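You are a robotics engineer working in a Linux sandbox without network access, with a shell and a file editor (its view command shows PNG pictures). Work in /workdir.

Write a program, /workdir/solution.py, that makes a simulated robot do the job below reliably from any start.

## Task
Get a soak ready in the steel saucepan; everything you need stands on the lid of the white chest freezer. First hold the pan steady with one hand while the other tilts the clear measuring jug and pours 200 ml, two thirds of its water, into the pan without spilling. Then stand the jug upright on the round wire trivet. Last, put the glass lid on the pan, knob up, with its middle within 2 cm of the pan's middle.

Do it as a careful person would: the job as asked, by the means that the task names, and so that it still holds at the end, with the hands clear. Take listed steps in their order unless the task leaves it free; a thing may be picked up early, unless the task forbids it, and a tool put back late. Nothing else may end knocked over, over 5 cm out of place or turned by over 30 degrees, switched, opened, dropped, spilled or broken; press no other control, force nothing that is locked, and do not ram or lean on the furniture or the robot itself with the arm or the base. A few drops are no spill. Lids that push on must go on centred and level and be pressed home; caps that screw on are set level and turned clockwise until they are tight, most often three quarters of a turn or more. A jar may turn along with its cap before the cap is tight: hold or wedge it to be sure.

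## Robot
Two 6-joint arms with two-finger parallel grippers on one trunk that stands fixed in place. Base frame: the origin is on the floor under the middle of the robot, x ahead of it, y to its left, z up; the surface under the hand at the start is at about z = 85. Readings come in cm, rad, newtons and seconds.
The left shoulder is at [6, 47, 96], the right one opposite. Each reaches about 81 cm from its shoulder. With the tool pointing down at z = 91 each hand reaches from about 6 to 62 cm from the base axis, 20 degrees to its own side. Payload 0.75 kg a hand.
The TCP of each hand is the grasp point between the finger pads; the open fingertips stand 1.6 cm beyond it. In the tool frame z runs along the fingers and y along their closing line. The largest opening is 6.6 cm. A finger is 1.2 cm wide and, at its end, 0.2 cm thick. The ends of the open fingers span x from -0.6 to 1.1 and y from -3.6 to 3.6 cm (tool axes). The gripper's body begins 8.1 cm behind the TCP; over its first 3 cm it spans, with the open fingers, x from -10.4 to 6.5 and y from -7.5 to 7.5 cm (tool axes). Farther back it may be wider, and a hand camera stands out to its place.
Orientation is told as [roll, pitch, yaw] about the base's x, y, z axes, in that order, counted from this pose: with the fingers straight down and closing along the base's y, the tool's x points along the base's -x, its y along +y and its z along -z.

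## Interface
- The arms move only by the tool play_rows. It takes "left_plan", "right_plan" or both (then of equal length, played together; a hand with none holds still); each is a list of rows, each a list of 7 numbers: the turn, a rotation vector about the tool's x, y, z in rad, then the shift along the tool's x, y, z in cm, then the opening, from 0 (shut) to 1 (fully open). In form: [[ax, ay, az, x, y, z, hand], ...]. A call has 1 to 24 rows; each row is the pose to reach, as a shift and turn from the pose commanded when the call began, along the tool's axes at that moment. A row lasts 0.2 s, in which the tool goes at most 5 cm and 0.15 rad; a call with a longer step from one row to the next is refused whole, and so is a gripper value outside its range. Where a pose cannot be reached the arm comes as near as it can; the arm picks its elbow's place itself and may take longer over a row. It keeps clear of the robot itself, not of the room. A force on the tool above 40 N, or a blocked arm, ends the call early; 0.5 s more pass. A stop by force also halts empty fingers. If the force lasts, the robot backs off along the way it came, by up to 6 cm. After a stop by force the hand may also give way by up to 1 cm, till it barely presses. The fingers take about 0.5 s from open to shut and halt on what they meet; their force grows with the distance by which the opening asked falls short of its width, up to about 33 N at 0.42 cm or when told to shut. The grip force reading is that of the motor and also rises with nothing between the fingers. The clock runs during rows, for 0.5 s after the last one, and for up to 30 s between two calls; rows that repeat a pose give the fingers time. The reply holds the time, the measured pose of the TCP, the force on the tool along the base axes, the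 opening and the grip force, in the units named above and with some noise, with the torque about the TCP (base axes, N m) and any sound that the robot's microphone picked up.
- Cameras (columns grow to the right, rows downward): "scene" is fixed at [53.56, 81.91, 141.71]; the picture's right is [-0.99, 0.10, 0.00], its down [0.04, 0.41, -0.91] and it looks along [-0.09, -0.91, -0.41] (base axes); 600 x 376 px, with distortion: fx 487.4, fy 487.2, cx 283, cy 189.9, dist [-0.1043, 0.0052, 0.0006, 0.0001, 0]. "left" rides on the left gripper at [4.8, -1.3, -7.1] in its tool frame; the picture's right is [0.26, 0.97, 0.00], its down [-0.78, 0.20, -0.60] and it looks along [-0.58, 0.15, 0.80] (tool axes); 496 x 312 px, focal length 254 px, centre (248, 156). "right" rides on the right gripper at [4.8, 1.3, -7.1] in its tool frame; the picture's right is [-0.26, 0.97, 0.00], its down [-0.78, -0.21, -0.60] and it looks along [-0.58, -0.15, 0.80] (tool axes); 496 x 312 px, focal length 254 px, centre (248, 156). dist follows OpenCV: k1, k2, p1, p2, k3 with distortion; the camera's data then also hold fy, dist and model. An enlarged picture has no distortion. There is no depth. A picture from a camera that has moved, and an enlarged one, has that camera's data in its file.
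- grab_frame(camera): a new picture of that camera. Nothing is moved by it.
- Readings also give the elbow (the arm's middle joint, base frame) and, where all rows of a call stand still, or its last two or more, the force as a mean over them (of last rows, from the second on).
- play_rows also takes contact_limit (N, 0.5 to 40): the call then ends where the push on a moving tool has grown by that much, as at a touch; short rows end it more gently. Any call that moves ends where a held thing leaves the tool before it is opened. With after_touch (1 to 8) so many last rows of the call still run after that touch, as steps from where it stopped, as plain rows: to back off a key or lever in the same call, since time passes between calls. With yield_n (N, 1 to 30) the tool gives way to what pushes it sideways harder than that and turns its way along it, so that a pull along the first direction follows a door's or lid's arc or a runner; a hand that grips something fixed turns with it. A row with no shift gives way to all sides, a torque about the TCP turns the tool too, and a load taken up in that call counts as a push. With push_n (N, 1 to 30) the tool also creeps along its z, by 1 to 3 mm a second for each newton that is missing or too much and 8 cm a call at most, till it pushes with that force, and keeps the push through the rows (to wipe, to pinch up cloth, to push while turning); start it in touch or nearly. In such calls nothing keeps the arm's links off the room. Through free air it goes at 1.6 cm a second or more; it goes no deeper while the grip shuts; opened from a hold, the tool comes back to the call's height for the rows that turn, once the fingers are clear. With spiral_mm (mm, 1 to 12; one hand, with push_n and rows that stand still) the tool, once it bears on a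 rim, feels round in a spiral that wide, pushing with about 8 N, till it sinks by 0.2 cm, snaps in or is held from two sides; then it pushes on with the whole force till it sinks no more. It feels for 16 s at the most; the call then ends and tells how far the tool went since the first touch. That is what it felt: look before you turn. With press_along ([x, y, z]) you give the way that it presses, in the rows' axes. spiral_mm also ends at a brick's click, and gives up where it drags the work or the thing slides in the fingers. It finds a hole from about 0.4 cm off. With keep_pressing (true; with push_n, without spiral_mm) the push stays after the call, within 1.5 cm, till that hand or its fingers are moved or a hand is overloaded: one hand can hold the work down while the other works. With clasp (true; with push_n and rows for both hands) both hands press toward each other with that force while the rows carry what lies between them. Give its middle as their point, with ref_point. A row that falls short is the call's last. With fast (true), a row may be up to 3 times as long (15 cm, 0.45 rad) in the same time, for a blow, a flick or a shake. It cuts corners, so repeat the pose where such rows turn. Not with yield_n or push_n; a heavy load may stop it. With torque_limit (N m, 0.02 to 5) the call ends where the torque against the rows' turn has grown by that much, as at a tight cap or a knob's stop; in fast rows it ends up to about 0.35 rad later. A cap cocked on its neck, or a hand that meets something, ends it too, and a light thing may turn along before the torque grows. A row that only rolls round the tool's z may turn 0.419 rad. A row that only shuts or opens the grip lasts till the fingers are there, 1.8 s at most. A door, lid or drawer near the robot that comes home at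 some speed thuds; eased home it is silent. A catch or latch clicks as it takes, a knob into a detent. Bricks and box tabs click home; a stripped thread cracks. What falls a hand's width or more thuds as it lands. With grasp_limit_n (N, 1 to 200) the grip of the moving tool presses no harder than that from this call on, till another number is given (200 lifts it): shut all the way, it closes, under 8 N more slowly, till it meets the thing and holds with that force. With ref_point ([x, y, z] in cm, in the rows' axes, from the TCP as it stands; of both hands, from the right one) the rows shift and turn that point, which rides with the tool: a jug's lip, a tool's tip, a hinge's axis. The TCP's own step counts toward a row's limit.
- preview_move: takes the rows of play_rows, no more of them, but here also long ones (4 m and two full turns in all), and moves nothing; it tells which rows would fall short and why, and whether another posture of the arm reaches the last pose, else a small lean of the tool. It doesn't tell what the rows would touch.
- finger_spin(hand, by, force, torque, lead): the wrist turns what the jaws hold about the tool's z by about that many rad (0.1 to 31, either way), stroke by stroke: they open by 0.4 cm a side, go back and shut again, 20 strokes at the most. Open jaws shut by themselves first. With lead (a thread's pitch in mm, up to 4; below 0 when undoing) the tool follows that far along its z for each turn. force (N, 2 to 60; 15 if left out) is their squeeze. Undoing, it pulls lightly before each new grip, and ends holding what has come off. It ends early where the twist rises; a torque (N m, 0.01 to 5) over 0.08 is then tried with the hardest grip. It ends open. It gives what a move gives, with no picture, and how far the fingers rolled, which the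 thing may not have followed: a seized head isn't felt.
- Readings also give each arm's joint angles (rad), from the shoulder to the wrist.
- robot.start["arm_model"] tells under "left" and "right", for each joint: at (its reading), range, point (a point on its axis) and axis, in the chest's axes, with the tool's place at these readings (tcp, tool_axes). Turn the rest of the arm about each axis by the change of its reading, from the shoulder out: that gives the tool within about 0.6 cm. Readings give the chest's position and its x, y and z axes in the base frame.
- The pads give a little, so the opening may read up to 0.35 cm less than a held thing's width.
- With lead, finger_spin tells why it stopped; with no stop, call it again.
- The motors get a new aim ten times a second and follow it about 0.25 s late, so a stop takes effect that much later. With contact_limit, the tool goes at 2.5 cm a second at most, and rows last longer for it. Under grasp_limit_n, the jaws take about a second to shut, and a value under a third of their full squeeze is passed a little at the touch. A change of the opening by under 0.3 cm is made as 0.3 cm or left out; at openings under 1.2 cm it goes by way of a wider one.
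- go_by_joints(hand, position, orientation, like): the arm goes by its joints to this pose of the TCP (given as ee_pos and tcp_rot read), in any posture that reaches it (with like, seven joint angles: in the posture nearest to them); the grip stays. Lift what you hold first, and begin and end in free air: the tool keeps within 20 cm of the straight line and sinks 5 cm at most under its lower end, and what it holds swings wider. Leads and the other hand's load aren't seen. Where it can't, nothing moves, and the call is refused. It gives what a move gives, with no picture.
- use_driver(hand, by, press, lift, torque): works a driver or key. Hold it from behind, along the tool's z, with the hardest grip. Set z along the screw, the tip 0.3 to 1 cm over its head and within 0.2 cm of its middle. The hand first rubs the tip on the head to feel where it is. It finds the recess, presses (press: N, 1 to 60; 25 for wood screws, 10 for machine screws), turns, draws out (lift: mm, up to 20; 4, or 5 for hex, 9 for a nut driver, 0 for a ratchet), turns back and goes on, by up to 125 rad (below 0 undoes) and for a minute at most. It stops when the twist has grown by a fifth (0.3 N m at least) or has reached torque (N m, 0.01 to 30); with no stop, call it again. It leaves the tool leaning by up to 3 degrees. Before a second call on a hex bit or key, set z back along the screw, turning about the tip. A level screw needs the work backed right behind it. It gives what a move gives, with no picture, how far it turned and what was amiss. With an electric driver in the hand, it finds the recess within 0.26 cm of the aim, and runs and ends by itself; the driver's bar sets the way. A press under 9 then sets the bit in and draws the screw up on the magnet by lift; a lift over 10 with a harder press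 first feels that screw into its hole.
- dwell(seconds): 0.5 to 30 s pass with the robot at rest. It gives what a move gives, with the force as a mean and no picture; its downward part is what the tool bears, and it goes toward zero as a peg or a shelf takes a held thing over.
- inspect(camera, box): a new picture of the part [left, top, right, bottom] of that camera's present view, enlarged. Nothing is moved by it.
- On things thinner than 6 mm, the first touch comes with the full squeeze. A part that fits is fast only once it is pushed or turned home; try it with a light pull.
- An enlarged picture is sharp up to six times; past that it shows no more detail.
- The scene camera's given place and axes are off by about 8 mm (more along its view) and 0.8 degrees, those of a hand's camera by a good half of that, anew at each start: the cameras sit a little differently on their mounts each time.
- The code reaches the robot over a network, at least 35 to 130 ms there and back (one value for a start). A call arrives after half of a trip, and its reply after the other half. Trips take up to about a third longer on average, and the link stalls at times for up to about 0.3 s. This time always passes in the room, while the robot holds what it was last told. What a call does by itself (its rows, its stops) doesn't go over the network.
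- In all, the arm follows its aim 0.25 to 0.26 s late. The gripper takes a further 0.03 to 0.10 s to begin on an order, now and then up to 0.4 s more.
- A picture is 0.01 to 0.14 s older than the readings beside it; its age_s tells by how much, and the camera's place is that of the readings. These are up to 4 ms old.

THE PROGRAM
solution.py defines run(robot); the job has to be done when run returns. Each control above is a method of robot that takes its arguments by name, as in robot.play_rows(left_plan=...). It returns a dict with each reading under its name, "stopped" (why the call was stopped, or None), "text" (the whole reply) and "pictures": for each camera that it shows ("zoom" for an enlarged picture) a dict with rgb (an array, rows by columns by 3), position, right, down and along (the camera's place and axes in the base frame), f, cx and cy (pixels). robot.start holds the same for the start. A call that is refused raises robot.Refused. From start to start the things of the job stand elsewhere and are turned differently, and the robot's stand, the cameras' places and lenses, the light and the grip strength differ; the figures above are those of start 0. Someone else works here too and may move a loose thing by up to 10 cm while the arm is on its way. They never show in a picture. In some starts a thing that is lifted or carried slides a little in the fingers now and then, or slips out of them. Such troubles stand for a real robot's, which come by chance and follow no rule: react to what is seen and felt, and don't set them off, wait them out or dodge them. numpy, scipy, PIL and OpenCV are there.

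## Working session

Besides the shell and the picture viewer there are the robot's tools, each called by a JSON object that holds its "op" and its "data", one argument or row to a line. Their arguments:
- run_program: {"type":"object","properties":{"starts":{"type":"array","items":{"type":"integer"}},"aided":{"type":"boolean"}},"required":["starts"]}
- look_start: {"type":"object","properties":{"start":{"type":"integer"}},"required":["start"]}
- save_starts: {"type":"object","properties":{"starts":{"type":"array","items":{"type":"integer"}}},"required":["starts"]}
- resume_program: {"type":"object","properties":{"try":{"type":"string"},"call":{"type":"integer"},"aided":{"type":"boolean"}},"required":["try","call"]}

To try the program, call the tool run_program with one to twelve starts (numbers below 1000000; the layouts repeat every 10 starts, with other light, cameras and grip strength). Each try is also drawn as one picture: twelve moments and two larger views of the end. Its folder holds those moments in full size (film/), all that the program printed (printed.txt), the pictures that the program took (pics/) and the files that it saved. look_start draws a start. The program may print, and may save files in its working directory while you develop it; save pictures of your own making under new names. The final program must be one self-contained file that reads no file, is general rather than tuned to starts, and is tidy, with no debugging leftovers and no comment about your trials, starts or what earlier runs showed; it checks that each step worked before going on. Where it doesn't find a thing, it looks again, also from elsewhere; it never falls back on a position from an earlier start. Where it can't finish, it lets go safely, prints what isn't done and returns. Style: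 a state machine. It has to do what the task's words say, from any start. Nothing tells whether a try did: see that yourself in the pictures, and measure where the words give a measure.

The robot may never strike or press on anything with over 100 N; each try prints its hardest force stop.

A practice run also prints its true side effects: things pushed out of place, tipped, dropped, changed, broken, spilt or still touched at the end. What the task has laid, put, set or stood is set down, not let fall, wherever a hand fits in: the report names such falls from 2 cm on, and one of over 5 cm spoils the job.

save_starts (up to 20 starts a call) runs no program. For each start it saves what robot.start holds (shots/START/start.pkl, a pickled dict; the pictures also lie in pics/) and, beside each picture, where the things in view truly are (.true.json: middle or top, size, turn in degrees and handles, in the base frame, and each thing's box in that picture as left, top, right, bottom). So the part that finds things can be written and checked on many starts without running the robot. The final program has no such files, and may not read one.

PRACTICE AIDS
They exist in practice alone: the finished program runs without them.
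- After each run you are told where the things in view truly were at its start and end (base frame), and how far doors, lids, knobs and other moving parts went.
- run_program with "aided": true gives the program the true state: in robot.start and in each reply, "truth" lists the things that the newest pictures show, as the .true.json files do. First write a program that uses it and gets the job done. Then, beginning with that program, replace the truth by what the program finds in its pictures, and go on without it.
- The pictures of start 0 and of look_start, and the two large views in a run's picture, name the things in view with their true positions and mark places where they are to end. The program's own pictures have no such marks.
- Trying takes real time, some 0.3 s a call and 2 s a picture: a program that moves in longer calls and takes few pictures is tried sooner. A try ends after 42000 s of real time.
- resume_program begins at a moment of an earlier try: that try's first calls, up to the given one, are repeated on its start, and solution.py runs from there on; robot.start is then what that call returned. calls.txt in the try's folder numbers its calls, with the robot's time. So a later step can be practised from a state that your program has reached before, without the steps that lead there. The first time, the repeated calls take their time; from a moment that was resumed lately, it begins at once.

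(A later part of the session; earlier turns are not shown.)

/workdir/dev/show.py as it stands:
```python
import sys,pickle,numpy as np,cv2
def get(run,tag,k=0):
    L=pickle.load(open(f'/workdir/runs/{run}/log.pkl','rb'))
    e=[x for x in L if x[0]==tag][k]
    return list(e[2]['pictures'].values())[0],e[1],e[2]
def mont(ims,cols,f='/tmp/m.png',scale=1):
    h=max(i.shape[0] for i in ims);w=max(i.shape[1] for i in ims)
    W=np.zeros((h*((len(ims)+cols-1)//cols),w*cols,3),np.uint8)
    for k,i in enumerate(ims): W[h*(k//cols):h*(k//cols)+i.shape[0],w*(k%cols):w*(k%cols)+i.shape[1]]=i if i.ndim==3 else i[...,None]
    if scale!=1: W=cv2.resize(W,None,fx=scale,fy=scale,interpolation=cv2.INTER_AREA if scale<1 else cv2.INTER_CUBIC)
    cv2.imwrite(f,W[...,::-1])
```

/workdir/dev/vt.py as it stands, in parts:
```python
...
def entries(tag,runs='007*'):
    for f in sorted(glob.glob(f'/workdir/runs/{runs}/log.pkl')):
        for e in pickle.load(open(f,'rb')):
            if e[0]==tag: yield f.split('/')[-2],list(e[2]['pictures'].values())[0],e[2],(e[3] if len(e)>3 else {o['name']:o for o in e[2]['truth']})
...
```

View /tmp/m.png

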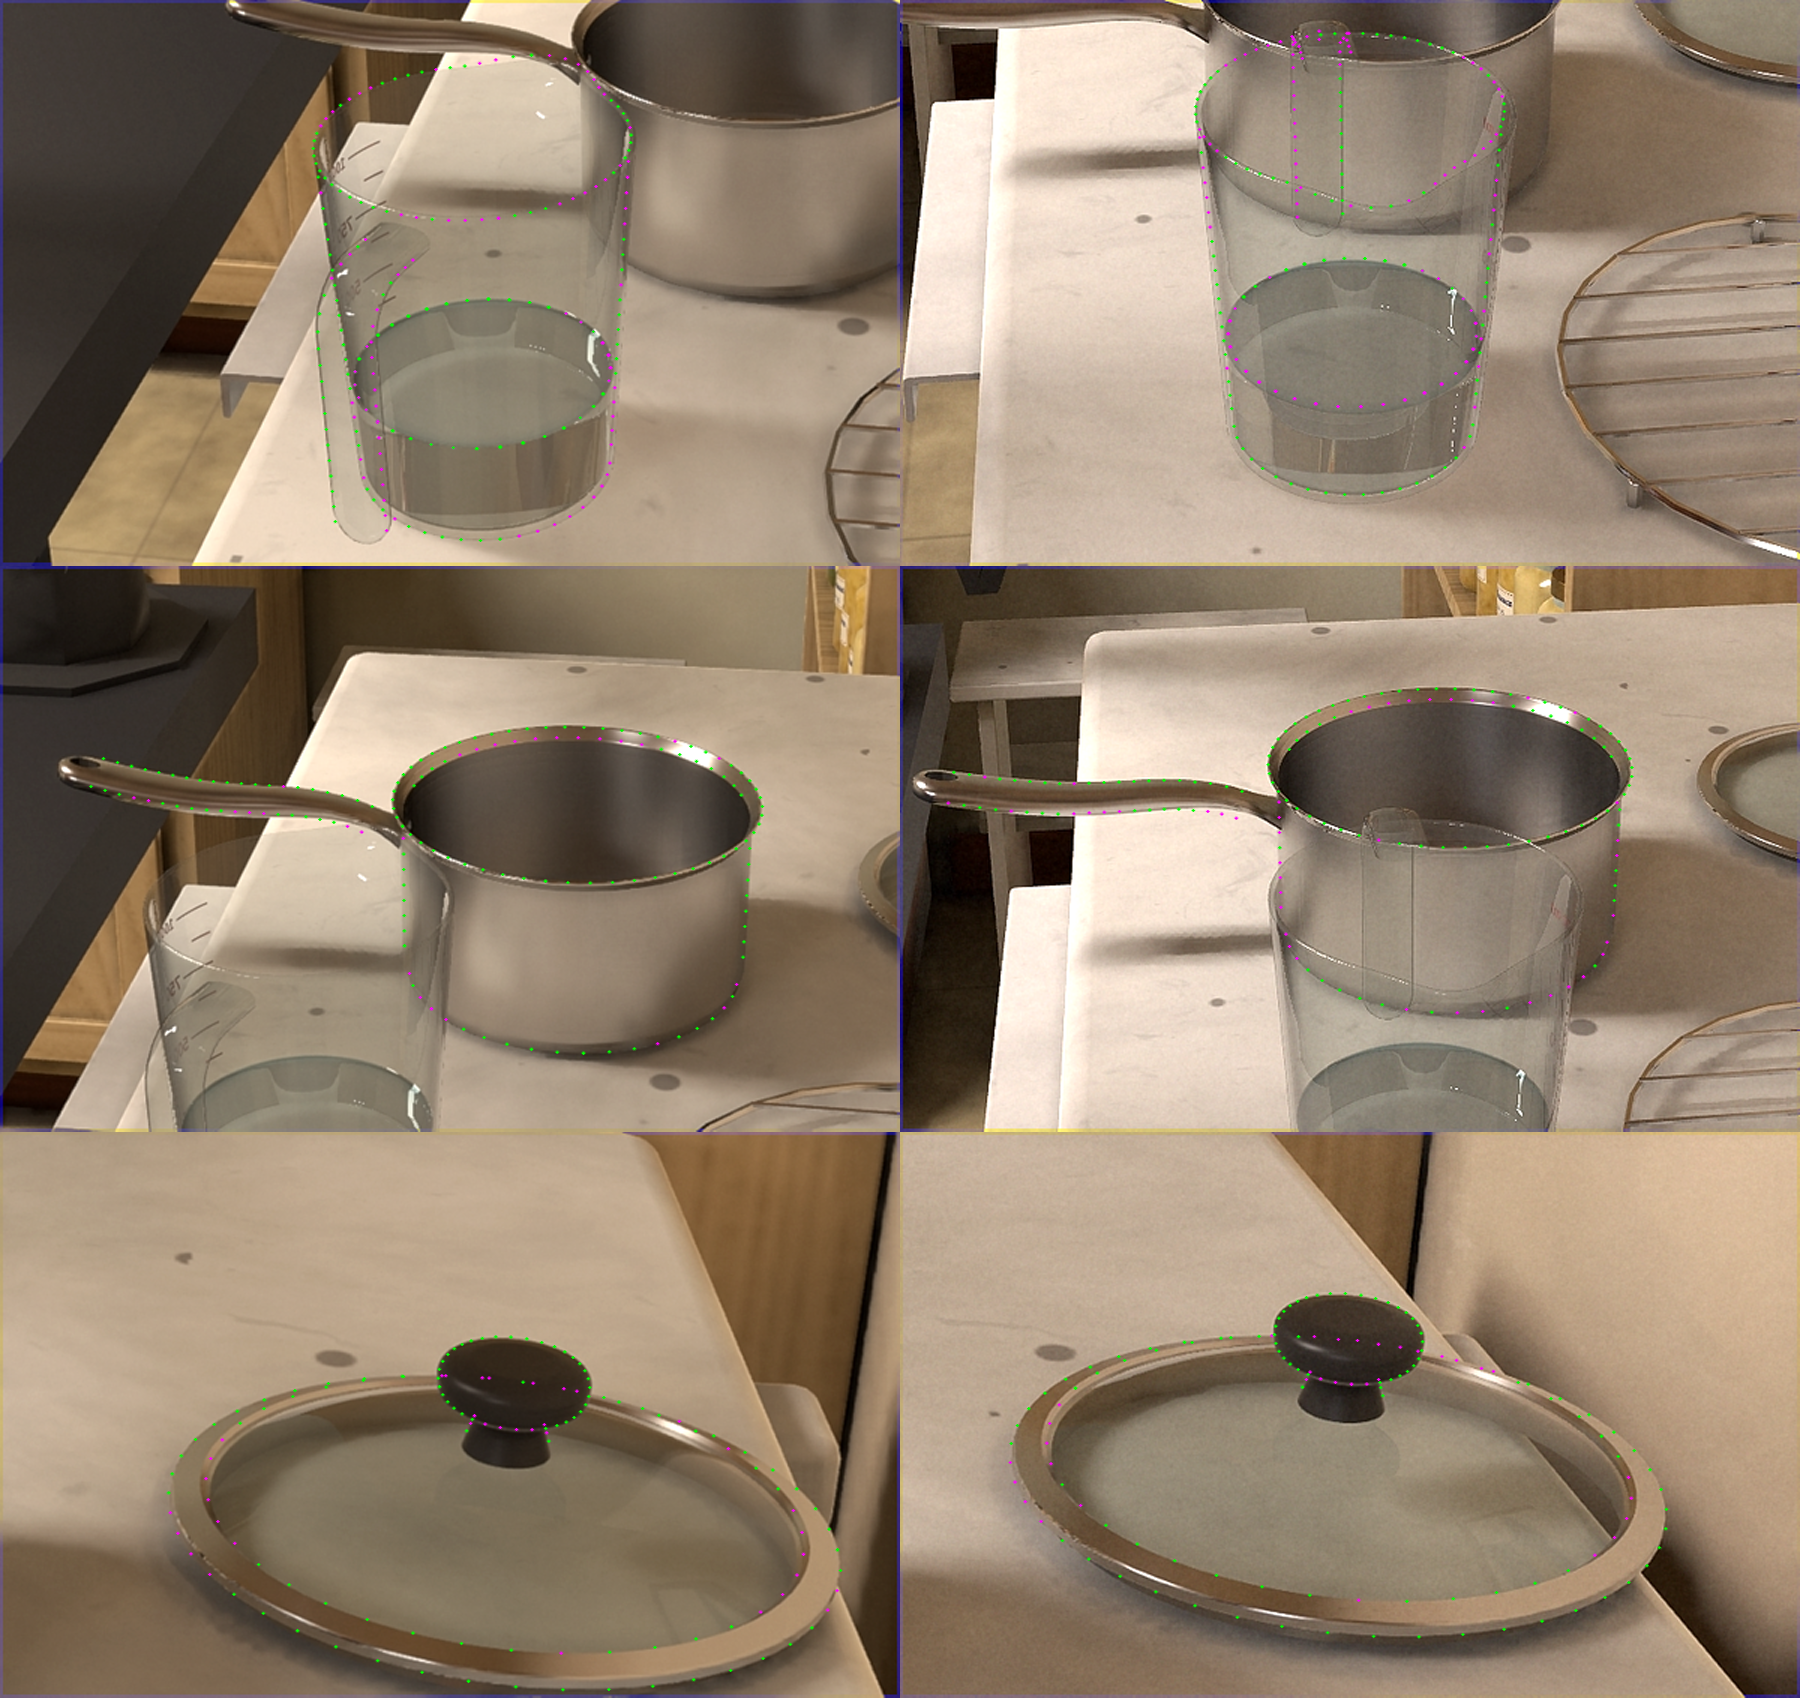

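```bash
cd /workdir; ls; ls dev src runs; wc -l src/* dev/*.py; cat src/10_head.py src/20_shapes.py
```

```text
dev
pics
runs
shots
solution.py
src
start0
dev:
base.py
kin.py
mont.py
mot.py
rect.py
show.py
vt.py

runs:
002_start9
003_start9
004_start1
005_start0
006_start0
006_start1
006_start2
006_start4
007_start12
007_start16
007_start17
007_start18
007_start3
007_start5
007_start8
007_start9

src:
10_head.py
20_shapes.py
30_vision.py
   81 src/10_head.py
  136 src/20_shapes.py
  219 src/30_vision.py
   45 dev/base.py
   31 dev/kin.py
    8 dev/mont.py
   41 dev/mot.py
   16 dev/rect.py
   11 dev/show.py
   25 dev/vt.py
  613 total
import math
from collections import namedtuple

import cv2
import numpy as np
from scipy.spatial.transform import Rotation

DEG = math.pi / 180
UP = np.array([0.0, 0.0, 1.0])
TABLE = 85.0


# ---------------------------------------------------------------- geometry

Pose = namedtuple("Pose", "p R")


def turn(vector):
    return Rotation.from_rotvec(vector).as_matrix()


def turn_of(R):
    return Rotation.from_matrix(R).as_rotvec()


def rot_y(angle):
    return turn([0, angle, 0])


def rot_z(angle):
    return turn([0, 0, angle])


def toward(heading):
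    return np.array([math.cos(heading), math.sin(heading), 0.0])


def heading_of(vector):
    return math.atan2(vector[1], vector[0])


def wrap(angle):
    return (angle + math.pi) % (2 * math.pi) - math.pi


def unit(v):
    return v / (np.linalg.norm(v, axis=-1, keepdims=True) + 1e-12)


def apart(a, b):
    """Horizontal distance."""
    return math.hypot(a[0] - b[0], a[1] - b[1])


def compose(a, b):
    return Pose(a.p + a.R @ b.p, a.R @ b.R)


def relative(a, b):
    """Pose b in the frame of pose a."""
    return Pose(a.R.T @ (b.p - a.p), a.R.T @ b.R)


def shifted(pose, by):
    return Pose(pose.p + by, pose.R)


def standing(place, heading=0.0, z=TABLE):
    return Pose(np.array([place[0], place[1], z]), rot_z(heading))


def levelling(R):
    """The smallest turn that sets the z axis of R upright."""
    axis = np.cross(R[:, 2], UP)
    return turn(unit(axis) * math.atan2(np.linalg.norm(axis), R[2, 2]))


def tilt_of(R):
    return math.acos(np.clip(R[2, 2], -1, 1))


# ---------------------------------------------------------------- the things' outlines
# Each thing has its origin under the middle of its round body. The jug's x axis runs to
# its spout and the pan's to its handle. An outline is a list of strokes as seen from `eye`.

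EDGE, DARK, WATER, PRINT = range(4)     # any edge; dark inside; water inside; printed line
Stroke = namedtuple("Stroke", "points kind weight")

JUG_HEIGHT, JUG_FOOT, JUG_TOP, JUG_RIM, JUG_SPOUT, SPOUT_HALF = 14.4, 4.85, 5.75, 5.8, 1.35, 0.6
JUG_WALL, JUG_FLOOR = 0.2, 0.3
BAR_X, BAR_TOP, BAR_END, BAR_BEND, BAR_WIDE, BAR_THICK, BAR_LEAN = 9.45, 13.2, 3.3, 1.9, 1.0, 0.48, 0.2
PAN_HEIGHT, PAN_RIM, PAN_MOUTH, PAN_MOUTH_Z, PAN_BODY, PAN_FOOT, PAN_FOOT_Z = 9.6, 8.9, 8.2, 9.3, 8.4, 8.2, 0.4
GRIP_X = np.array([10.0, 11.5, 13.5, 16.0, 19.0, 22.0, 24.5])
GRIP_Z = np.array([7.6, 8.15, 8.45, 8.45, 8.45, 8.85, 9.4])
GRIP_WIDE = np.array([0.9, 0.95, 1.0, 1.05, 1.1, 1.15, 1.15])
GRIP_THICK = 0.6
LID_RIM, LID_RIM_Z, LID_GLASS, LID_GLASS_Z = 9.0, 0.8, 8.0, 1.3
KNOB, KNOB_Z, KNOB_HALF, STEM_FOOT, STEM_TOP = 2.0, 5.1, 0.68, 1.15, 0.9
TRIVET, TRIVET_Z = 11.4, 1.35


def circle(radius, z, angles):
    return np.stack([radius * np.cos(angles), radius * np.sin(angles), z + 0 * angles], -1)


def around(count):
    return np.linspace(0, 2 * math.pi, count + 1)


def near_side(eye, radius, count):
    """Angles of the part of an upright round wall that faces the eye."""
    half = math.acos(min(1.0, radius / max(math.hypot(eye[0], eye[1]), 1e-6)))
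    return heading_of(eye) + np.linspace(-half, half, count + 1)


def flanks(eye, low, high, count, kind=EDGE, weight=1.0):
    """The two side lines of a cone between (radius, z) low and high."""
    slope = (high[0] - low[0]) / (high[1] - low[1])
    cosine = (low[0] + slope * (eye[2] - low[1])) / max(math.hypot(eye[0], eye[1]), 1e-6)
    if abs(cosine) > 0.95:
        return []
    radius, z = np.linspace(low, high, count + 1).T
    return [Stroke(circle(radius, z, heading_of(eye) + side * math.acos(cosine) + 0 * z)[::side], kind, weight)
            for side in (1, -1)]


def bar_sides(eye, middle, wide, thick, weight=1.0):
    """The two side lines of a bar of oval section that lies in the plane y = 0."""
    along = unit(np.gradient(middle, axis=0))
    across, face = np.array([0.0, 1.0, 0.0]), np.cross(along, [0.0, 1.0, 0.0])
    out = unit(np.cross(along, middle - eye))
    a, b = wide * out[:, 1], thick * np.sum(out * face, -1)
    offset = ((wide * a)[:, None] * across + (thick * b)[:, None] * face) / np.hypot(a, b)[:, None]
    return [Stroke(middle + side * offset, EDGE, weight) for side in (1, -1)]


def jug_radius(z):
    return JUG_FOOT + (JUG_TOP - JUG_FOOT) * z / JUG_HEIGHT


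def water_radius(level):
    return jug_radius(level) - JUG_WALL


def jug_body(eye):
    return (flanks(eye, (jug_radius(0.5), 0.5), (jug_radius(13.8), 13.8), 20)
            + [Stroke(circle(JUG_FOOT, 0.05, near_side(eye, JUG_FOOT, 20)), EDGE, 0.7)])


def jug_water(eye, level):
    if eye[2] < level + 2:
        return []
    surface = circle(water_radius(level), level, around(36))
    return [Stroke(surface, WATER, 1.0), Stroke(surface, EDGE, 0.5)]


def round_jug(eye, level):
    """What is the same from all sides of the standing jug."""
    return jug_body(eye) + jug_water(eye, level) + [Stroke(circle(JUG_RIM, JUG_HEIGHT, around(40)), EDGE, 0.7)]


def jug_rim():
    angles = around(64) - math.pi
    bulge = np.clip(1 - np.abs(angles) / SPOUT_HALF, 0, 1)
    return circle(JUG_RIM + JUG_SPOUT * np.sin(bulge * math.pi / 2) ** 2, JUG_HEIGHT, angles)


def jug_handle(eye):
    arc = np.linspace(0, math.pi / 2, 6)
    x = np.r_[np.linspace(6.0, BAR_X - BAR_BEND, 4)[:-1], BAR_X - BAR_BEND * (1 - np.sin(arc)),
              np.linspace(BAR_X, BAR_X - BAR_LEAN, 13)[1:]]
    z = np.r_[[BAR_TOP] * 3, BAR_TOP - BAR_BEND * (1 - np.cos(arc)), np.linspace(BAR_TOP - BAR_BEND, BAR_END, 13)[1:]]
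    return bar_sides(eye, np.stack([-x, 0 * x, z], -1), BAR_WIDE, BAR_THICK)


def jug_scale():
    return []


def jug(eye, level=None):
    strokes = jug_body(eye) + [Stroke(jug_rim(), EDGE, 1.0)] + jug_handle(eye) + jug_scale()
    return strokes + (jug_water(eye, level) if level else [])


def round_pan(eye):
    return ([Stroke(circle(PAN_RIM, PAN_HEIGHT, around(56)), EDGE, 1.0),
             Stroke(circle(PAN_MOUTH, PAN_MOUTH_Z, heading_of(eye) + np.linspace(1.7, 4.58, 22)), DARK, 0.7),
             Stroke(circle(PAN_FOOT, PAN_FOOT_Z, near_side(eye, PAN_FOOT, 20)), EDGE, 0.7)]
            + flanks(eye, (PAN_BODY, 1.2), (PAN_BODY, 8.0), 8))


def pan(eye):
    x = np.linspace(GRIP_X[0], GRIP_X[-1], 21)
    middle = np.stack([x, 0 * x, np.interp(x, GRIP_X, GRIP_Z)], -1)
    return round_pan(eye) + bar_sides(eye, middle, np.interp(x, GRIP_X, GRIP_WIDE), GRIP_THICK)


def knob(eye):
    sight = unit(eye - [0, 0, KNOB_Z])
    side = unit(np.cross(UP, sight))
    angles = around(36)[:, None]
    squash = math.sqrt(max(abs(sight[2]), 0.05))
    out = unit(np.cos(angles) * squash * side + np.sin(angles) * np.cross(sight, side))
    cap = KNOB_Z * UP + (KNOB - KNOB_HALF) * unit(out * [1, 1, 0]) + KNOB_HALF * out
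    stem = flanks(eye, (STEM_FOOT, 3.25), (STEM_TOP, 4.0), 3, DARK) if sight[2] < 0.5 else []
    return [Stroke(cap, DARK, 1.0)] + stem


def lid(eye):
    return knob(eye) + [Stroke(circle(LID_RIM, LID_RIM_Z, around(48)), EDGE, 1.0),
                        Stroke(circle(LID_GLASS, LID_GLASS_Z, around(40)), EDGE, 0.6)]


def trivet(eye):
    return [Stroke(circle(TRIVET, TRIVET_Z, around(80)), EDGE, 1.0)]
```

```bash
cd /workdir; cat src/30_vision.py dev/vt.py dev/base.py dev/mot.py
```

```text
# ---------------------------------------------------------------- fitting outlines to pictures

Fit = namedtuple("Fit", "p R score seen")


class View:
    """A picture with its camera, and the edge fields that outlines are matched against."""

    def __init__(self, picture):
        self.rgb = np.asarray(picture["rgb"], np.float32)
        self.size = self.rgb.shape[1::-1]
        self.eye = np.array(picture["position"], float)
        self.axes = np.array([picture["right"], picture["down"], picture["along"]], float)
        self.focal = np.array([picture["f"], picture.get("fy") or picture["f"]], float)
        self.centre = np.array([picture["cx"], picture["cy"]], float) - 0.5
        self.dist = picture.get("dist")
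        self.clear = np.zeros(self.rgb.shape[:2], np.float32)
        self.clear[2:-2, 2:-2] = 1
        self.fields = {}

    def project(self, points):
        local = (points - self.eye) @ self.axes.T
        depth = np.maximum(local[..., 2:], 0.5)
        flat = local[..., :2] / depth
        if self.dist is not None:
            r2 = np.minimum(np.sum(flat ** 2, -1, keepdims=True), 1.0)
            flat = flat * (1 + self.dist[0] * r2 + self.dist[1] * r2 ** 2)
        return flat * self.focal + self.centre

    def scale(self, point):
        """Pixels per cm at a point."""
        return self.focal[0] / max((point - self.eye) @ self.axes[2], 3.0)

    def hide(self, points, margin):
        """Leave out the part of the picture that a convex body covers."""
        hull = cv2.convexHull(np.clip(self.project(points), -4000, 4000).astype(np.int32))
        cv2.fillConvexPoly(self.clear, hull, 0)
        cv2.polylines(self.clear, [hull], True, 0, 2 * margin + 1)
        self.fields = {}

    def field(self, kind, blur):
        """Edge direction and strength as a 2-vector; for EDGE and PRINT the angle is doubled."""
        if (kind, blur) not in self.fields:
            if blur:
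                found = cv2.GaussianBlur(self.field(kind, 0), (0, 0), blur) * math.hypot(blur, 1.0)
            else:
                found = self._edges(kind) * self.clear[..., None]
            self.fields[kind, blur] = found
        return self.fields[kind, blur]

    def _edges(self, kind):
        light = np.log(self.rgb + 25)
        if kind == WATER:
            image = cv2.GaussianBlur(light[..., 0] - light[..., 1:].mean(-1), (0, 0), 1.5)
        else:
            image = cv2.GaussianBlur(light.mean(-1), (0, 0), 0.7)
        gx, gy = cv2.Scharr(image, -1, 1, 0) / 32, cv2.Scharr(image, -1, 0, 1) / 32
        power = gx ** 2 + gy ** 2
        floor = {WATER: 0.008, DARK: 0.06}.get(kind, 0.004) ** 2 + 3 * np.median(power)
        norm = floor + cv2.GaussianBlur(power, (0, 0), 2.5)
        if kind in (WATER, DARK):
            return np.dstack([gx, gy]) * (np.sqrt(power) / norm)[..., None] * 0.3
        return np.dstack([gx ** 2 - gy ** 2, 2 * gx * gy]) / norm[..., None] * 0.3

    @staticmethod
    def pick(image, pixels):
        shape = pixels.shape[:-1]
        flat = pixels.reshape(-1, shape[-1], 2).astype(np.float32)
        parts = [cv2.remap(image, flat[i:i + 30000], None, cv2.INTER_LINEAR) for i in range(0, len(flat), 30000)]
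        return np.concatenate(parts).reshape(shape + image.shape[2:])


class Outline:
    """Short pieces of a thing's strokes, matched against a view for many poses at once."""

    def __init__(self, view, strokes, every=1):
        strokes = sorted(strokes, key=lambda s: s.kind)
        self.view = view
        self.ends = np.concatenate([np.stack([s.points[:-1], s.points[1:]]) for s in strokes], 1)[:, ::every]
        self.kind = np.concatenate([[s.kind] * (len(s.points) - 1) for s in strokes])[::every]
        self.weight = np.concatenate([[s.weight] * (len(s.points) - 1) for s in strokes])[::every]
        self.points = np.concatenate([self._bowed(s.points) for s in strokes])[::every]

    @staticmethod
    def _bowed(points):
        """The middles of a stroke's pieces, on the smooth curve through its points."""
        bend = np.zeros_like(points)
        bend[1:-1] = points[:-2] + points[2:] - 2 * points[1:-1]
        return (points[:-1] + points[1:]) / 2 - (bend[:-1] + bend[1:]) / 16

    def place(self, p, R):
        """World points, pixels and outward image normals."""
        world = self.points @ R.transpose(0, 2, 1) + p[:, None]
        pixels = self.view.project(world)
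        ahead = self.view.project(world + (self.ends[1] - self.ends[0]) @ R.transpose(0, 2, 1) * 0.05)
        return world, pixels, unit(ahead - pixels)[..., ::-1] * [-1, 1]

    def response(self, pixels, normals, blur):
        found = np.empty(pixels.shape[:-1], np.float32)
        for kind in np.unique(self.kind):
            part = self.kind == kind
            x, y = normals[..., part, 0], normals[..., part, 1]
            if kind in (EDGE, PRINT):
                x, y = x * x - y * y, 2 * x * y
            value = self.view.pick(self.view.field(kind, blur), pixels[..., part, :])
            found[..., part] = value[..., 0] * x + value[..., 1] * y
        return found

    def scores(self, p, R, blur):
        found = []
        for i in range(0, len(p), 2000):
            _, pixels, normals = self.place(p[i:i + 2000], R[i:i + 2000])
            found.append(np.minimum(self.response(pixels, normals, blur), 0.6) @ self.weight)
        return np.concatenate(found) / (0.6 * self.weight.sum())

    def seen(self, p, R):
        return self.view.pick(self.view.clear, self.place(p, R)[1]) @ self.weight / self.weight.sum()

    def refine(self, p, R, guess, spread, reaches):
        """Draw each pose onto the nearest edges, held loosely to its guess."""
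        view, steps = self.view, np.linspace(-2, 2, 9)
        middle = self.points.mean(0)
        for reach in reaches:
            world, pixels, normals = self.place(p, R)
            offsets = steps * reach
            found = self.response(pixels[:, None] + offsets[:, None, None] * normals[:, None], normals[:, None],
                                  1.0 if reach < 3 else 2.0)
            pull = np.maximum(found, 0) ** 3 * np.exp(-steps ** 2 / 3)[:, None]
            total = pull.sum(1)
            miss = np.sum(pull * offsets[:, None], 1) / (total + 1e-9)
            trust = self.weight * total / (total + 0.05) / (6 * reach ** 2)
            local = (world - view.eye) @ view.axes.T
            depth = np.maximum(local[..., 2:], 0.5)
            slope = np.concatenate([normals, -np.sum(normals * local[..., :2], -1, keepdims=True) / depth], -1)
            slope = slope @ view.axes * view.focal[0] / depth
            pivot = p + R @ middle
            rows = np.concatenate([slope, np.cross(world - pivot[:, None], slope)], -1)
            weighted = (rows * trust[..., None]).transpose(0, 2, 1)
            astray = np.concatenate([pivot - guess.p - guess.R @ middle, turn_of(R @ np.swapaxes(guess.R, -1, -2))], -1)
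            step = np.linalg.solve(weighted @ rows + np.diag(spread ** -2.0),
                                   1.5 * weighted @ miss[..., None] - (astray / spread ** 2)[..., None])[..., 0]
            R = turn(step[:, 3:]) @ R
            p = pivot + step[:, :3] - R @ middle
        return p, R


def spread_of(flat, height, tilt, heading):
    return np.array([flat, flat, height, tilt * DEG, tilt * DEG, heading * DEG]) + 1e-4


def eye_of(view, pose):
    return pose.R.T @ (view.eye - pose.p)


def polish(view, shape, pose, guess, spread, reaches=(2, 1.5, 1.2, 1, 1, 1)):
    outline = Outline(view, shape(eye_of(view, pose)))
    p, R = outline.refine(pose.p[None], pose.R[None], guess, spread, reaches)
    seen = float(outline.seen(p, R)[0])
    return Fit(p[0], R[0], float(outline.scores(p, R, 1.0)[0]) / max(seen, 0.25), seen)


def distinct(outline, p, R, scores, count, gap):
    """Indices of the best poses that differ in the picture by more than `gap` pixels."""
    order = np.argsort(-scores)[:40 * count]
    pixels = outline.place(p[order], R[order])[1][:, ::4]
    chosen, free = [], np.ones(len(order), bool)
    while free.any() and len(chosen) < count:
        best = int(np.argmax(free))
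        chosen.append(order[best])
        free &= np.linalg.norm(pixels - pixels[best], axis=-1).mean(1) > gap
    return np.array(chosen)


def fit_near(view, shape, guess, spread, tries=9000):
    """The pose of a thing that lies within about twice `spread` of the guess."""
    strokes = shape(eye_of(view, guess))
    coarse, fine = Outline(view, strokes, 2), Outline(view, strokes)
    middle = fine.points.mean(0)
    offsets = np.random.default_rng(0).normal(size=(tries, 6)) * spread
    offsets[0] = 0
    R = turn(offsets[:, 3:]) @ guess.R
    p = guess.p + guess.R @ middle + offsets[:, :3] - R @ middle
    blur = 5.0 if view.scale(guess.p + guess.R @ middle) * spread[0] > 14 else 3.0
    best = distinct(coarse, p, R, coarse.scores(p, R, blur), 40, blur)
    p, R = fine.refine(p[best], R[best], guess, spread, (blur, blur, blur, 3, 3, 2.5, 2, 2, 1.5, 1.5))
    astray = np.concatenate([p + R @ middle - guess.p - guess.R @ middle, turn_of(R @ guess.R.T)], -1) / spread
    best = np.argmax(fine.scores(p, R, 1.0) - 0.003 * np.sum(astray ** 2, -1))
    return polish(view, shape, Pose(p[best], R[best]), guess, spread)


def find_round(view, shape, low, high, heights, spread, count=12):
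    """Fits of a round thing that stands anywhere between two corners, the best first."""
    middle = standing((np.asarray(low) + high) / 2)
    blur = 3.0
    step = max(0.35, 1.2 * blur / view.scale(middle.p))
    x, y, z = np.meshgrid(np.arange(low[0], high[0], step), np.arange(low[1], high[1], step), heights)
    p = np.stack([x.ravel(), y.ravel(), z.ravel()], -1)
    facing = np.arctan2(view.eye[1] - p[:, 1], view.eye[0] - p[:, 0]) - heading_of(view.eye - middle.p)
    R = turn(facing[:, None] * UP)
    coarse = Outline(view, shape(eye_of(view, middle)), 2)
    fits = []
    for i in distinct(coarse, p, R, coarse.scores(p, R, blur), count, 2 * blur):
        start = Pose(p[i], R[i])
        guess = standing(p[i], facing[i], np.mean(heights))
        fits.append(polish(view, shape, start, guess, spread, (4, 4, 3, 3, 2, 2, 1.5, 1.2, 1, 1)))
    return sorted(fits, key=lambda fit: -fit.score * max(fit.seen, 0.25) ** 0.5)


def heading_scores(view, shape, pose, headings):
    """How well a thing's outline fits for each way it may be turned about its axis."""
    base = levelling(pose.R).T
    scores = []
    for heading in headings:
        turned = Pose(pose.p, base @ rot_z(heading))
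        outline = Outline(view, shape(eye_of(view, turned)))
        scores.append(outline.scores(turned.p[None], turned.R[None], 2.0)[0])
    return np.array(scores)


import sys,glob,pickle,time,os
sys.path.insert(0,'/workdir/dev')
for f in sorted(glob.glob('/workdir/src/[1-4]*.py')): exec(compile(open(f).read(),f,'exec'))
from show import mont
np.set_printoptions(precision=2,suppress=True,linewidth=170)
def draw(view,shape,pose,s=1,im=None):
    if im is None:
        im=np.clip(view.rgb*1.15,0,255).astype(np.uint8);im[view.clear==0,2]=120
        im=cv2.resize(im,None,fx=s,fy=s,interpolation=cv2.INTER_CUBIC)
    o=Outline(view,shape(eye_of(view,pose)));_,px,n=o.place(pose.p[None],pose.R[None]);r=o.response(px,n,1.0)[0]
    for u,v in zip(px[0],r):
        if abs(u).max()<3000: cv2.circle(im,tuple(np.round((u+.5)*s*8-4).astype(int)),8,(0,255,0) if v>.25 else (255,0,255),-1,cv2.LINE_AA,3)
    return im
def entries(tag,runs='007*'):
    for f in sorted(glob.glob(f'/workdir/runs/{runs}/log.pkl')):
        for e in pickle.load(open(f,'rb')):
            if e[0]==tag: yield f.split('/')[-2],list(e[2]['pictures'].values())[0],e[2],(e[3] if len(e)>3 else {o['name']:o for o in e[2]['truth']})
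def truth(T,n):
    if n=='jug':
        o=T['measuring jug'];c=np.array(o['centre']);psi=(o['yaw']+180)*DEG;R=rot_z(psi)@rot_y(o['tilt']*DEG if o['tilt']>20 else 0)
        return Pose(c-R@[-1.35,0,7.25],R)
    if n=='pan': o=T['saucepan'];y=o['yaw']*DEG;return standing(np.array(o['centre'])-8.3*toward(y),y)
    if n=='lid': o=T['saucepan lid'];return standing(o['centre'],0,o['centre'][2]-2.9)
    o=T['wire trivet'];return standing(o.get('top',o.get('centre')))
def err(f,t): return np.r_[f.p-t.p,turn_of(f.R@t.R.T)/DEG]
import numpy as np, cv2, pickle
from scipy.spatial.transform import Rotation as Rot
np.set_printoptions(precision=2,suppress=True,linewidth=160)
DOWN=np.diag([-1.,1,-1])
def rv(v): return Rot.from_rotvec(v).as_matrix()
def vr(R): return Rot.from_matrix(R).as_rotvec()
def rpy(a): return Rot.from_euler('xyz',a).as_matrix()@DOWN
def to_rpy(R): return Rot.from_matrix(R@DOWN).as_euler('xyz')
def Rz(a): return rv([0,0,a])
def Ry(a): return rv([0,a,0])
def Rx(a): return rv([a,0,0])
D=np.pi/180
def tool(heading,dip,roll=0):
    "fingers along heading, dip below the horizontal; roll 0: camera underneath"
    return Rz(heading)@Ry(np.pi/2+dip)@Rz(roll)
LIM=np.array([[-3.054,3.054],[-1.815,1.2217],[0.035,3.106],[-3.054,3.054],[-1.8326,2.199],[-3.054,3.054]])
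SH={'left':np.array([6,47,96.]),'right':np.array([6,-47,96.])}
SG={'left':np.array([-1,1,1,-1,1,-1.]),'right':np.ones(6)}
def fk(hand,q,full=False):
    q=np.asarray(q)*SG[hand]
    A=Rz(q[0])@Ry(q[1]);B=A@Ry(q[2]);R=B@Rz(q[3])@Ry(q[4])@Rz(q[5])
    e=SH[hand]+A@[5.95,0,30];w=e+B@[0,0,30.]
    if full: return w+19.97*R[:,2],R,e,w
    return w+19.97*R[:,2],R
def ik(hand,p,R):
    w=np.asarray(p)-19.97*R[:,2]-SH[hand]
    h=np.arctan2(w[1],w[0]);r=np.hypot(w[0],w[1]);d=np.linalg.norm(w)
    L=np.hypot(5.95,30);o=np.arctan2(5.95,30)
    c=(d*d-L*L-900)/(2*L*30)
    if abs(c)>1: return []
    b=np.arccos(c);q2=np.arctan2(r,w[2])-np.arctan2(30*np.sin(b),L+30*np.cos(b))-o;q3=b+o
    M=(Rz(h)@Ry(q2+q3)).T@R
    out=[]
    for s in(1,-1):
        q=np.array([h,q2,q3,np.arctan2(s*M[1,2],s*M[0,2]),s*np.arccos(np.clip(M[2,2],-1,1)),np.arctan2(s*M[2,1],-s*M[2,0])])*SG[hand]
        if np.all(q>=LIM[:,0])and np.all(q<=LIM[:,1]): out.append(q)
    return out
def q7(q): return [float(v) for v in (q[0],q[1],0,q[2],q[3],q[4],q[5])]
def project(c,P):
    P=np.asarray(P,float)-c['position']
    z=P@np.asarray(c['along']);x=P@np.asarray(c['right'])/z;y=P@np.asarray(c['down'])/z
    if c.get('dist') is not None:
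        k1,k2,p1,p2,k3=c['dist'];r2=x*x+y*y;g=1+k1*r2+k2*r2*r2+k3*r2**3
        x,y=x*g+2*p1*x*y+p2*(r2+2*x*x),y*g+p1*(r2+2*y*y)+2*p2*x*y
    return np.stack([c['cx']+c['f']*x,c['cy']+c.get('fy',c['f'])*y],-1)
class Hand:
    def __init__(s,robot,side):
        s.robot=robot;s.side=side;s.take(robot.start);s.ap,s.aR=s.p.copy(),s.R.copy();s.grip=min(1,s.gap/6.6) if s.gap>2.5 else 0
    def take(s,r):
        s.r=r;s.p=np.array(r[s.side+'_ee_pos']);s.R=rpy(r[s.side+'_tcp_rot']);s.gap=r[s.side+'_finger_gap']
        s.q=np.array(r[s.side+'_joint angles'])[[0,1,3,4,5,6]];s.F=np.array(r[s.side+'_ft_force'])
    def play(s,poses,grip=None,**kw):
        if grip is not None: s.grip=grip
        for i in range(0,len(poses),24):
            ch=poses[i:i+24]
            rows=[[*map(float,vr(s.aR.T@R)),*map(float,s.aR.T@(p-s.ap)),float(s.grip)] for p,R in ch]
            r=s.robot.play_rows(**{s.side+'_plan':rows},**kw);s.take(r)
            if r['stopped']:
                print('STOP',r['stopped']);s.ap,s.aR=s.p.copy(),s.R.copy();return False
            s.ap,s.aR=ch[-1][0].copy(),ch[-1][1].copy()
        return True
    def line(s,p,R,v=2.0,w=.1,hold=0,**kw):
        d=vr(s.aR.T@R);n=int(max(1,np.ceil(np.linalg.norm(p-s.ap)/v),np.ceil(np.linalg.norm(d)/w)))
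        return s.play([(s.ap+(p-s.ap)*t,s.aR@rv(d*t)) for t in list(np.arange(1,n+1)/n)+[1]*hold],**kw)
    def goto(s,p,R,tol=.15,n=4,**kw):
        p=np.array(p,float)
        for k in range(n):
            if k and np.linalg.norm(p-s.p)<tol and np.linalg.norm(vr(R@s.R.T))<tol*4*D: break
            if not s.line(s.ap+p-s.p,R@s.R.T@s.aR,**kw): return False
        return True
    def jump(s,p,R,like=None):
        p=np.array(p,float);q=min(ik(s.side,p,R),key=lambda q:np.abs(q-(s.q if like is None else like)).sum())
        s.take(s.robot.go_by_joints(hand=s.side,position=p.tolist(),orientation=to_rpy(R).tolist(),like=q7(q)));s.ap,s.aR=p,R
    def fingers(s,g,n=4,**kw): return s.play([(s.ap,s.aR)]*n,grip=g,**kw)
def zoom(robot,P,h):
    c=robot.start['pictures'].get('scene') or SCENE[0]
    u=project(c,P);s=h*c['f']/np.linalg.norm(P-c['position'])
    return robot.inspect(camera='scene',box=[int(max(0,u[0]-1.6*s)),int(max(0,u[1]-s)),int(min(600,u[0]+1.6*s)),int(min(376,u[1]+s))])
def tr(r,n): return [o for o in r['truth'] if o['name']==n][0]
def dirv(a): return np.array([np.cos(a),np.sin(a),0])
def true_jug(o):
    c=np.array(o['centre']);h=np.array(o['handles'][0])-c;t=o['tilt']*D
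    # handle point is (-8.05,0,0.75) from the box middle, in the jug frame
    psi=np.arctan2(-h[1],-h[0]);e=np.arctan2(h[2],np.hypot(h[0],h[1]))-np.arctan2(.75,8.05)
    if t>50*D: psi=(o['yaw']+180)*D;e=t
    R=Rz(psi)@Ry(e);return c-R@[-1.35,0,7.25],R
```

```bash
cd /workdir; nproc; free -g | head -2; cat dev/show.py dev/mont.py; cat > /tmp/a.py <<'E'
exec(open('/workdir/dev/vt.py').read())
ims=[]
for tag in ['zjug','zpan','zlid']:
    for run,pic,r,T in list(entries(tag))[:3]:
        ims.append(np.asarray(pic['rgb']).astype(np.uint8))
mont(ims,3)
E
python /tmp/a.py
```

```text
2
               total        used        free      shared  buff/cache   available
Mem:               3           0           3           0           0           3
import sys,pickle,numpy as np,cv2
def get(run,tag,k=0):
    L=pickle.load(open(f'/workdir/runs/{run}/log.pkl','rb'))
    e=[x for x in L if x[0]==tag][k]
    return list(e[2]['pictures'].values())[0],e[1],e[2]
def mont(ims,cols,f='/tmp/m.png',scale=1):
    h=max(i.shape[0] for i in ims);w=max(i.shape[1] for i in ims)
    W=np.zeros((h*((len(ims)+cols-1)//cols),w*cols,3),np.uint8)
    for k,i in enumerate(ims): W[h*(k//cols):h*(k//cols)+i.shape[0],w*(k%cols):w*(k%cols)+i.shape[1]]=i if i.ndim==3 else i[...,None]
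    if scale!=1: W=cv2.resize(W,None,fx=scale,fy=scale,interpolation=cv2.INTER_AREA if scale<1 else cv2.INTER_CUBIC)
    cv2.imwrite(f,W[...,::-1])
import sys
from PIL import Image
cols=int(sys.argv[1]);fs=sys.argv[2:]
ims=[Image.open(f).convert('RGB') for f in fs]
w=max(i.width for i in ims);h=max(i.height for i in ims)
W=Image.new('RGB',(w*cols,h*((len(ims)+cols-1)//cols)))
for k,i in enumerate(ims): W.paste(i,(w*(k%cols),h*(k//cols)))
W.save('/tmp/m.png')
```

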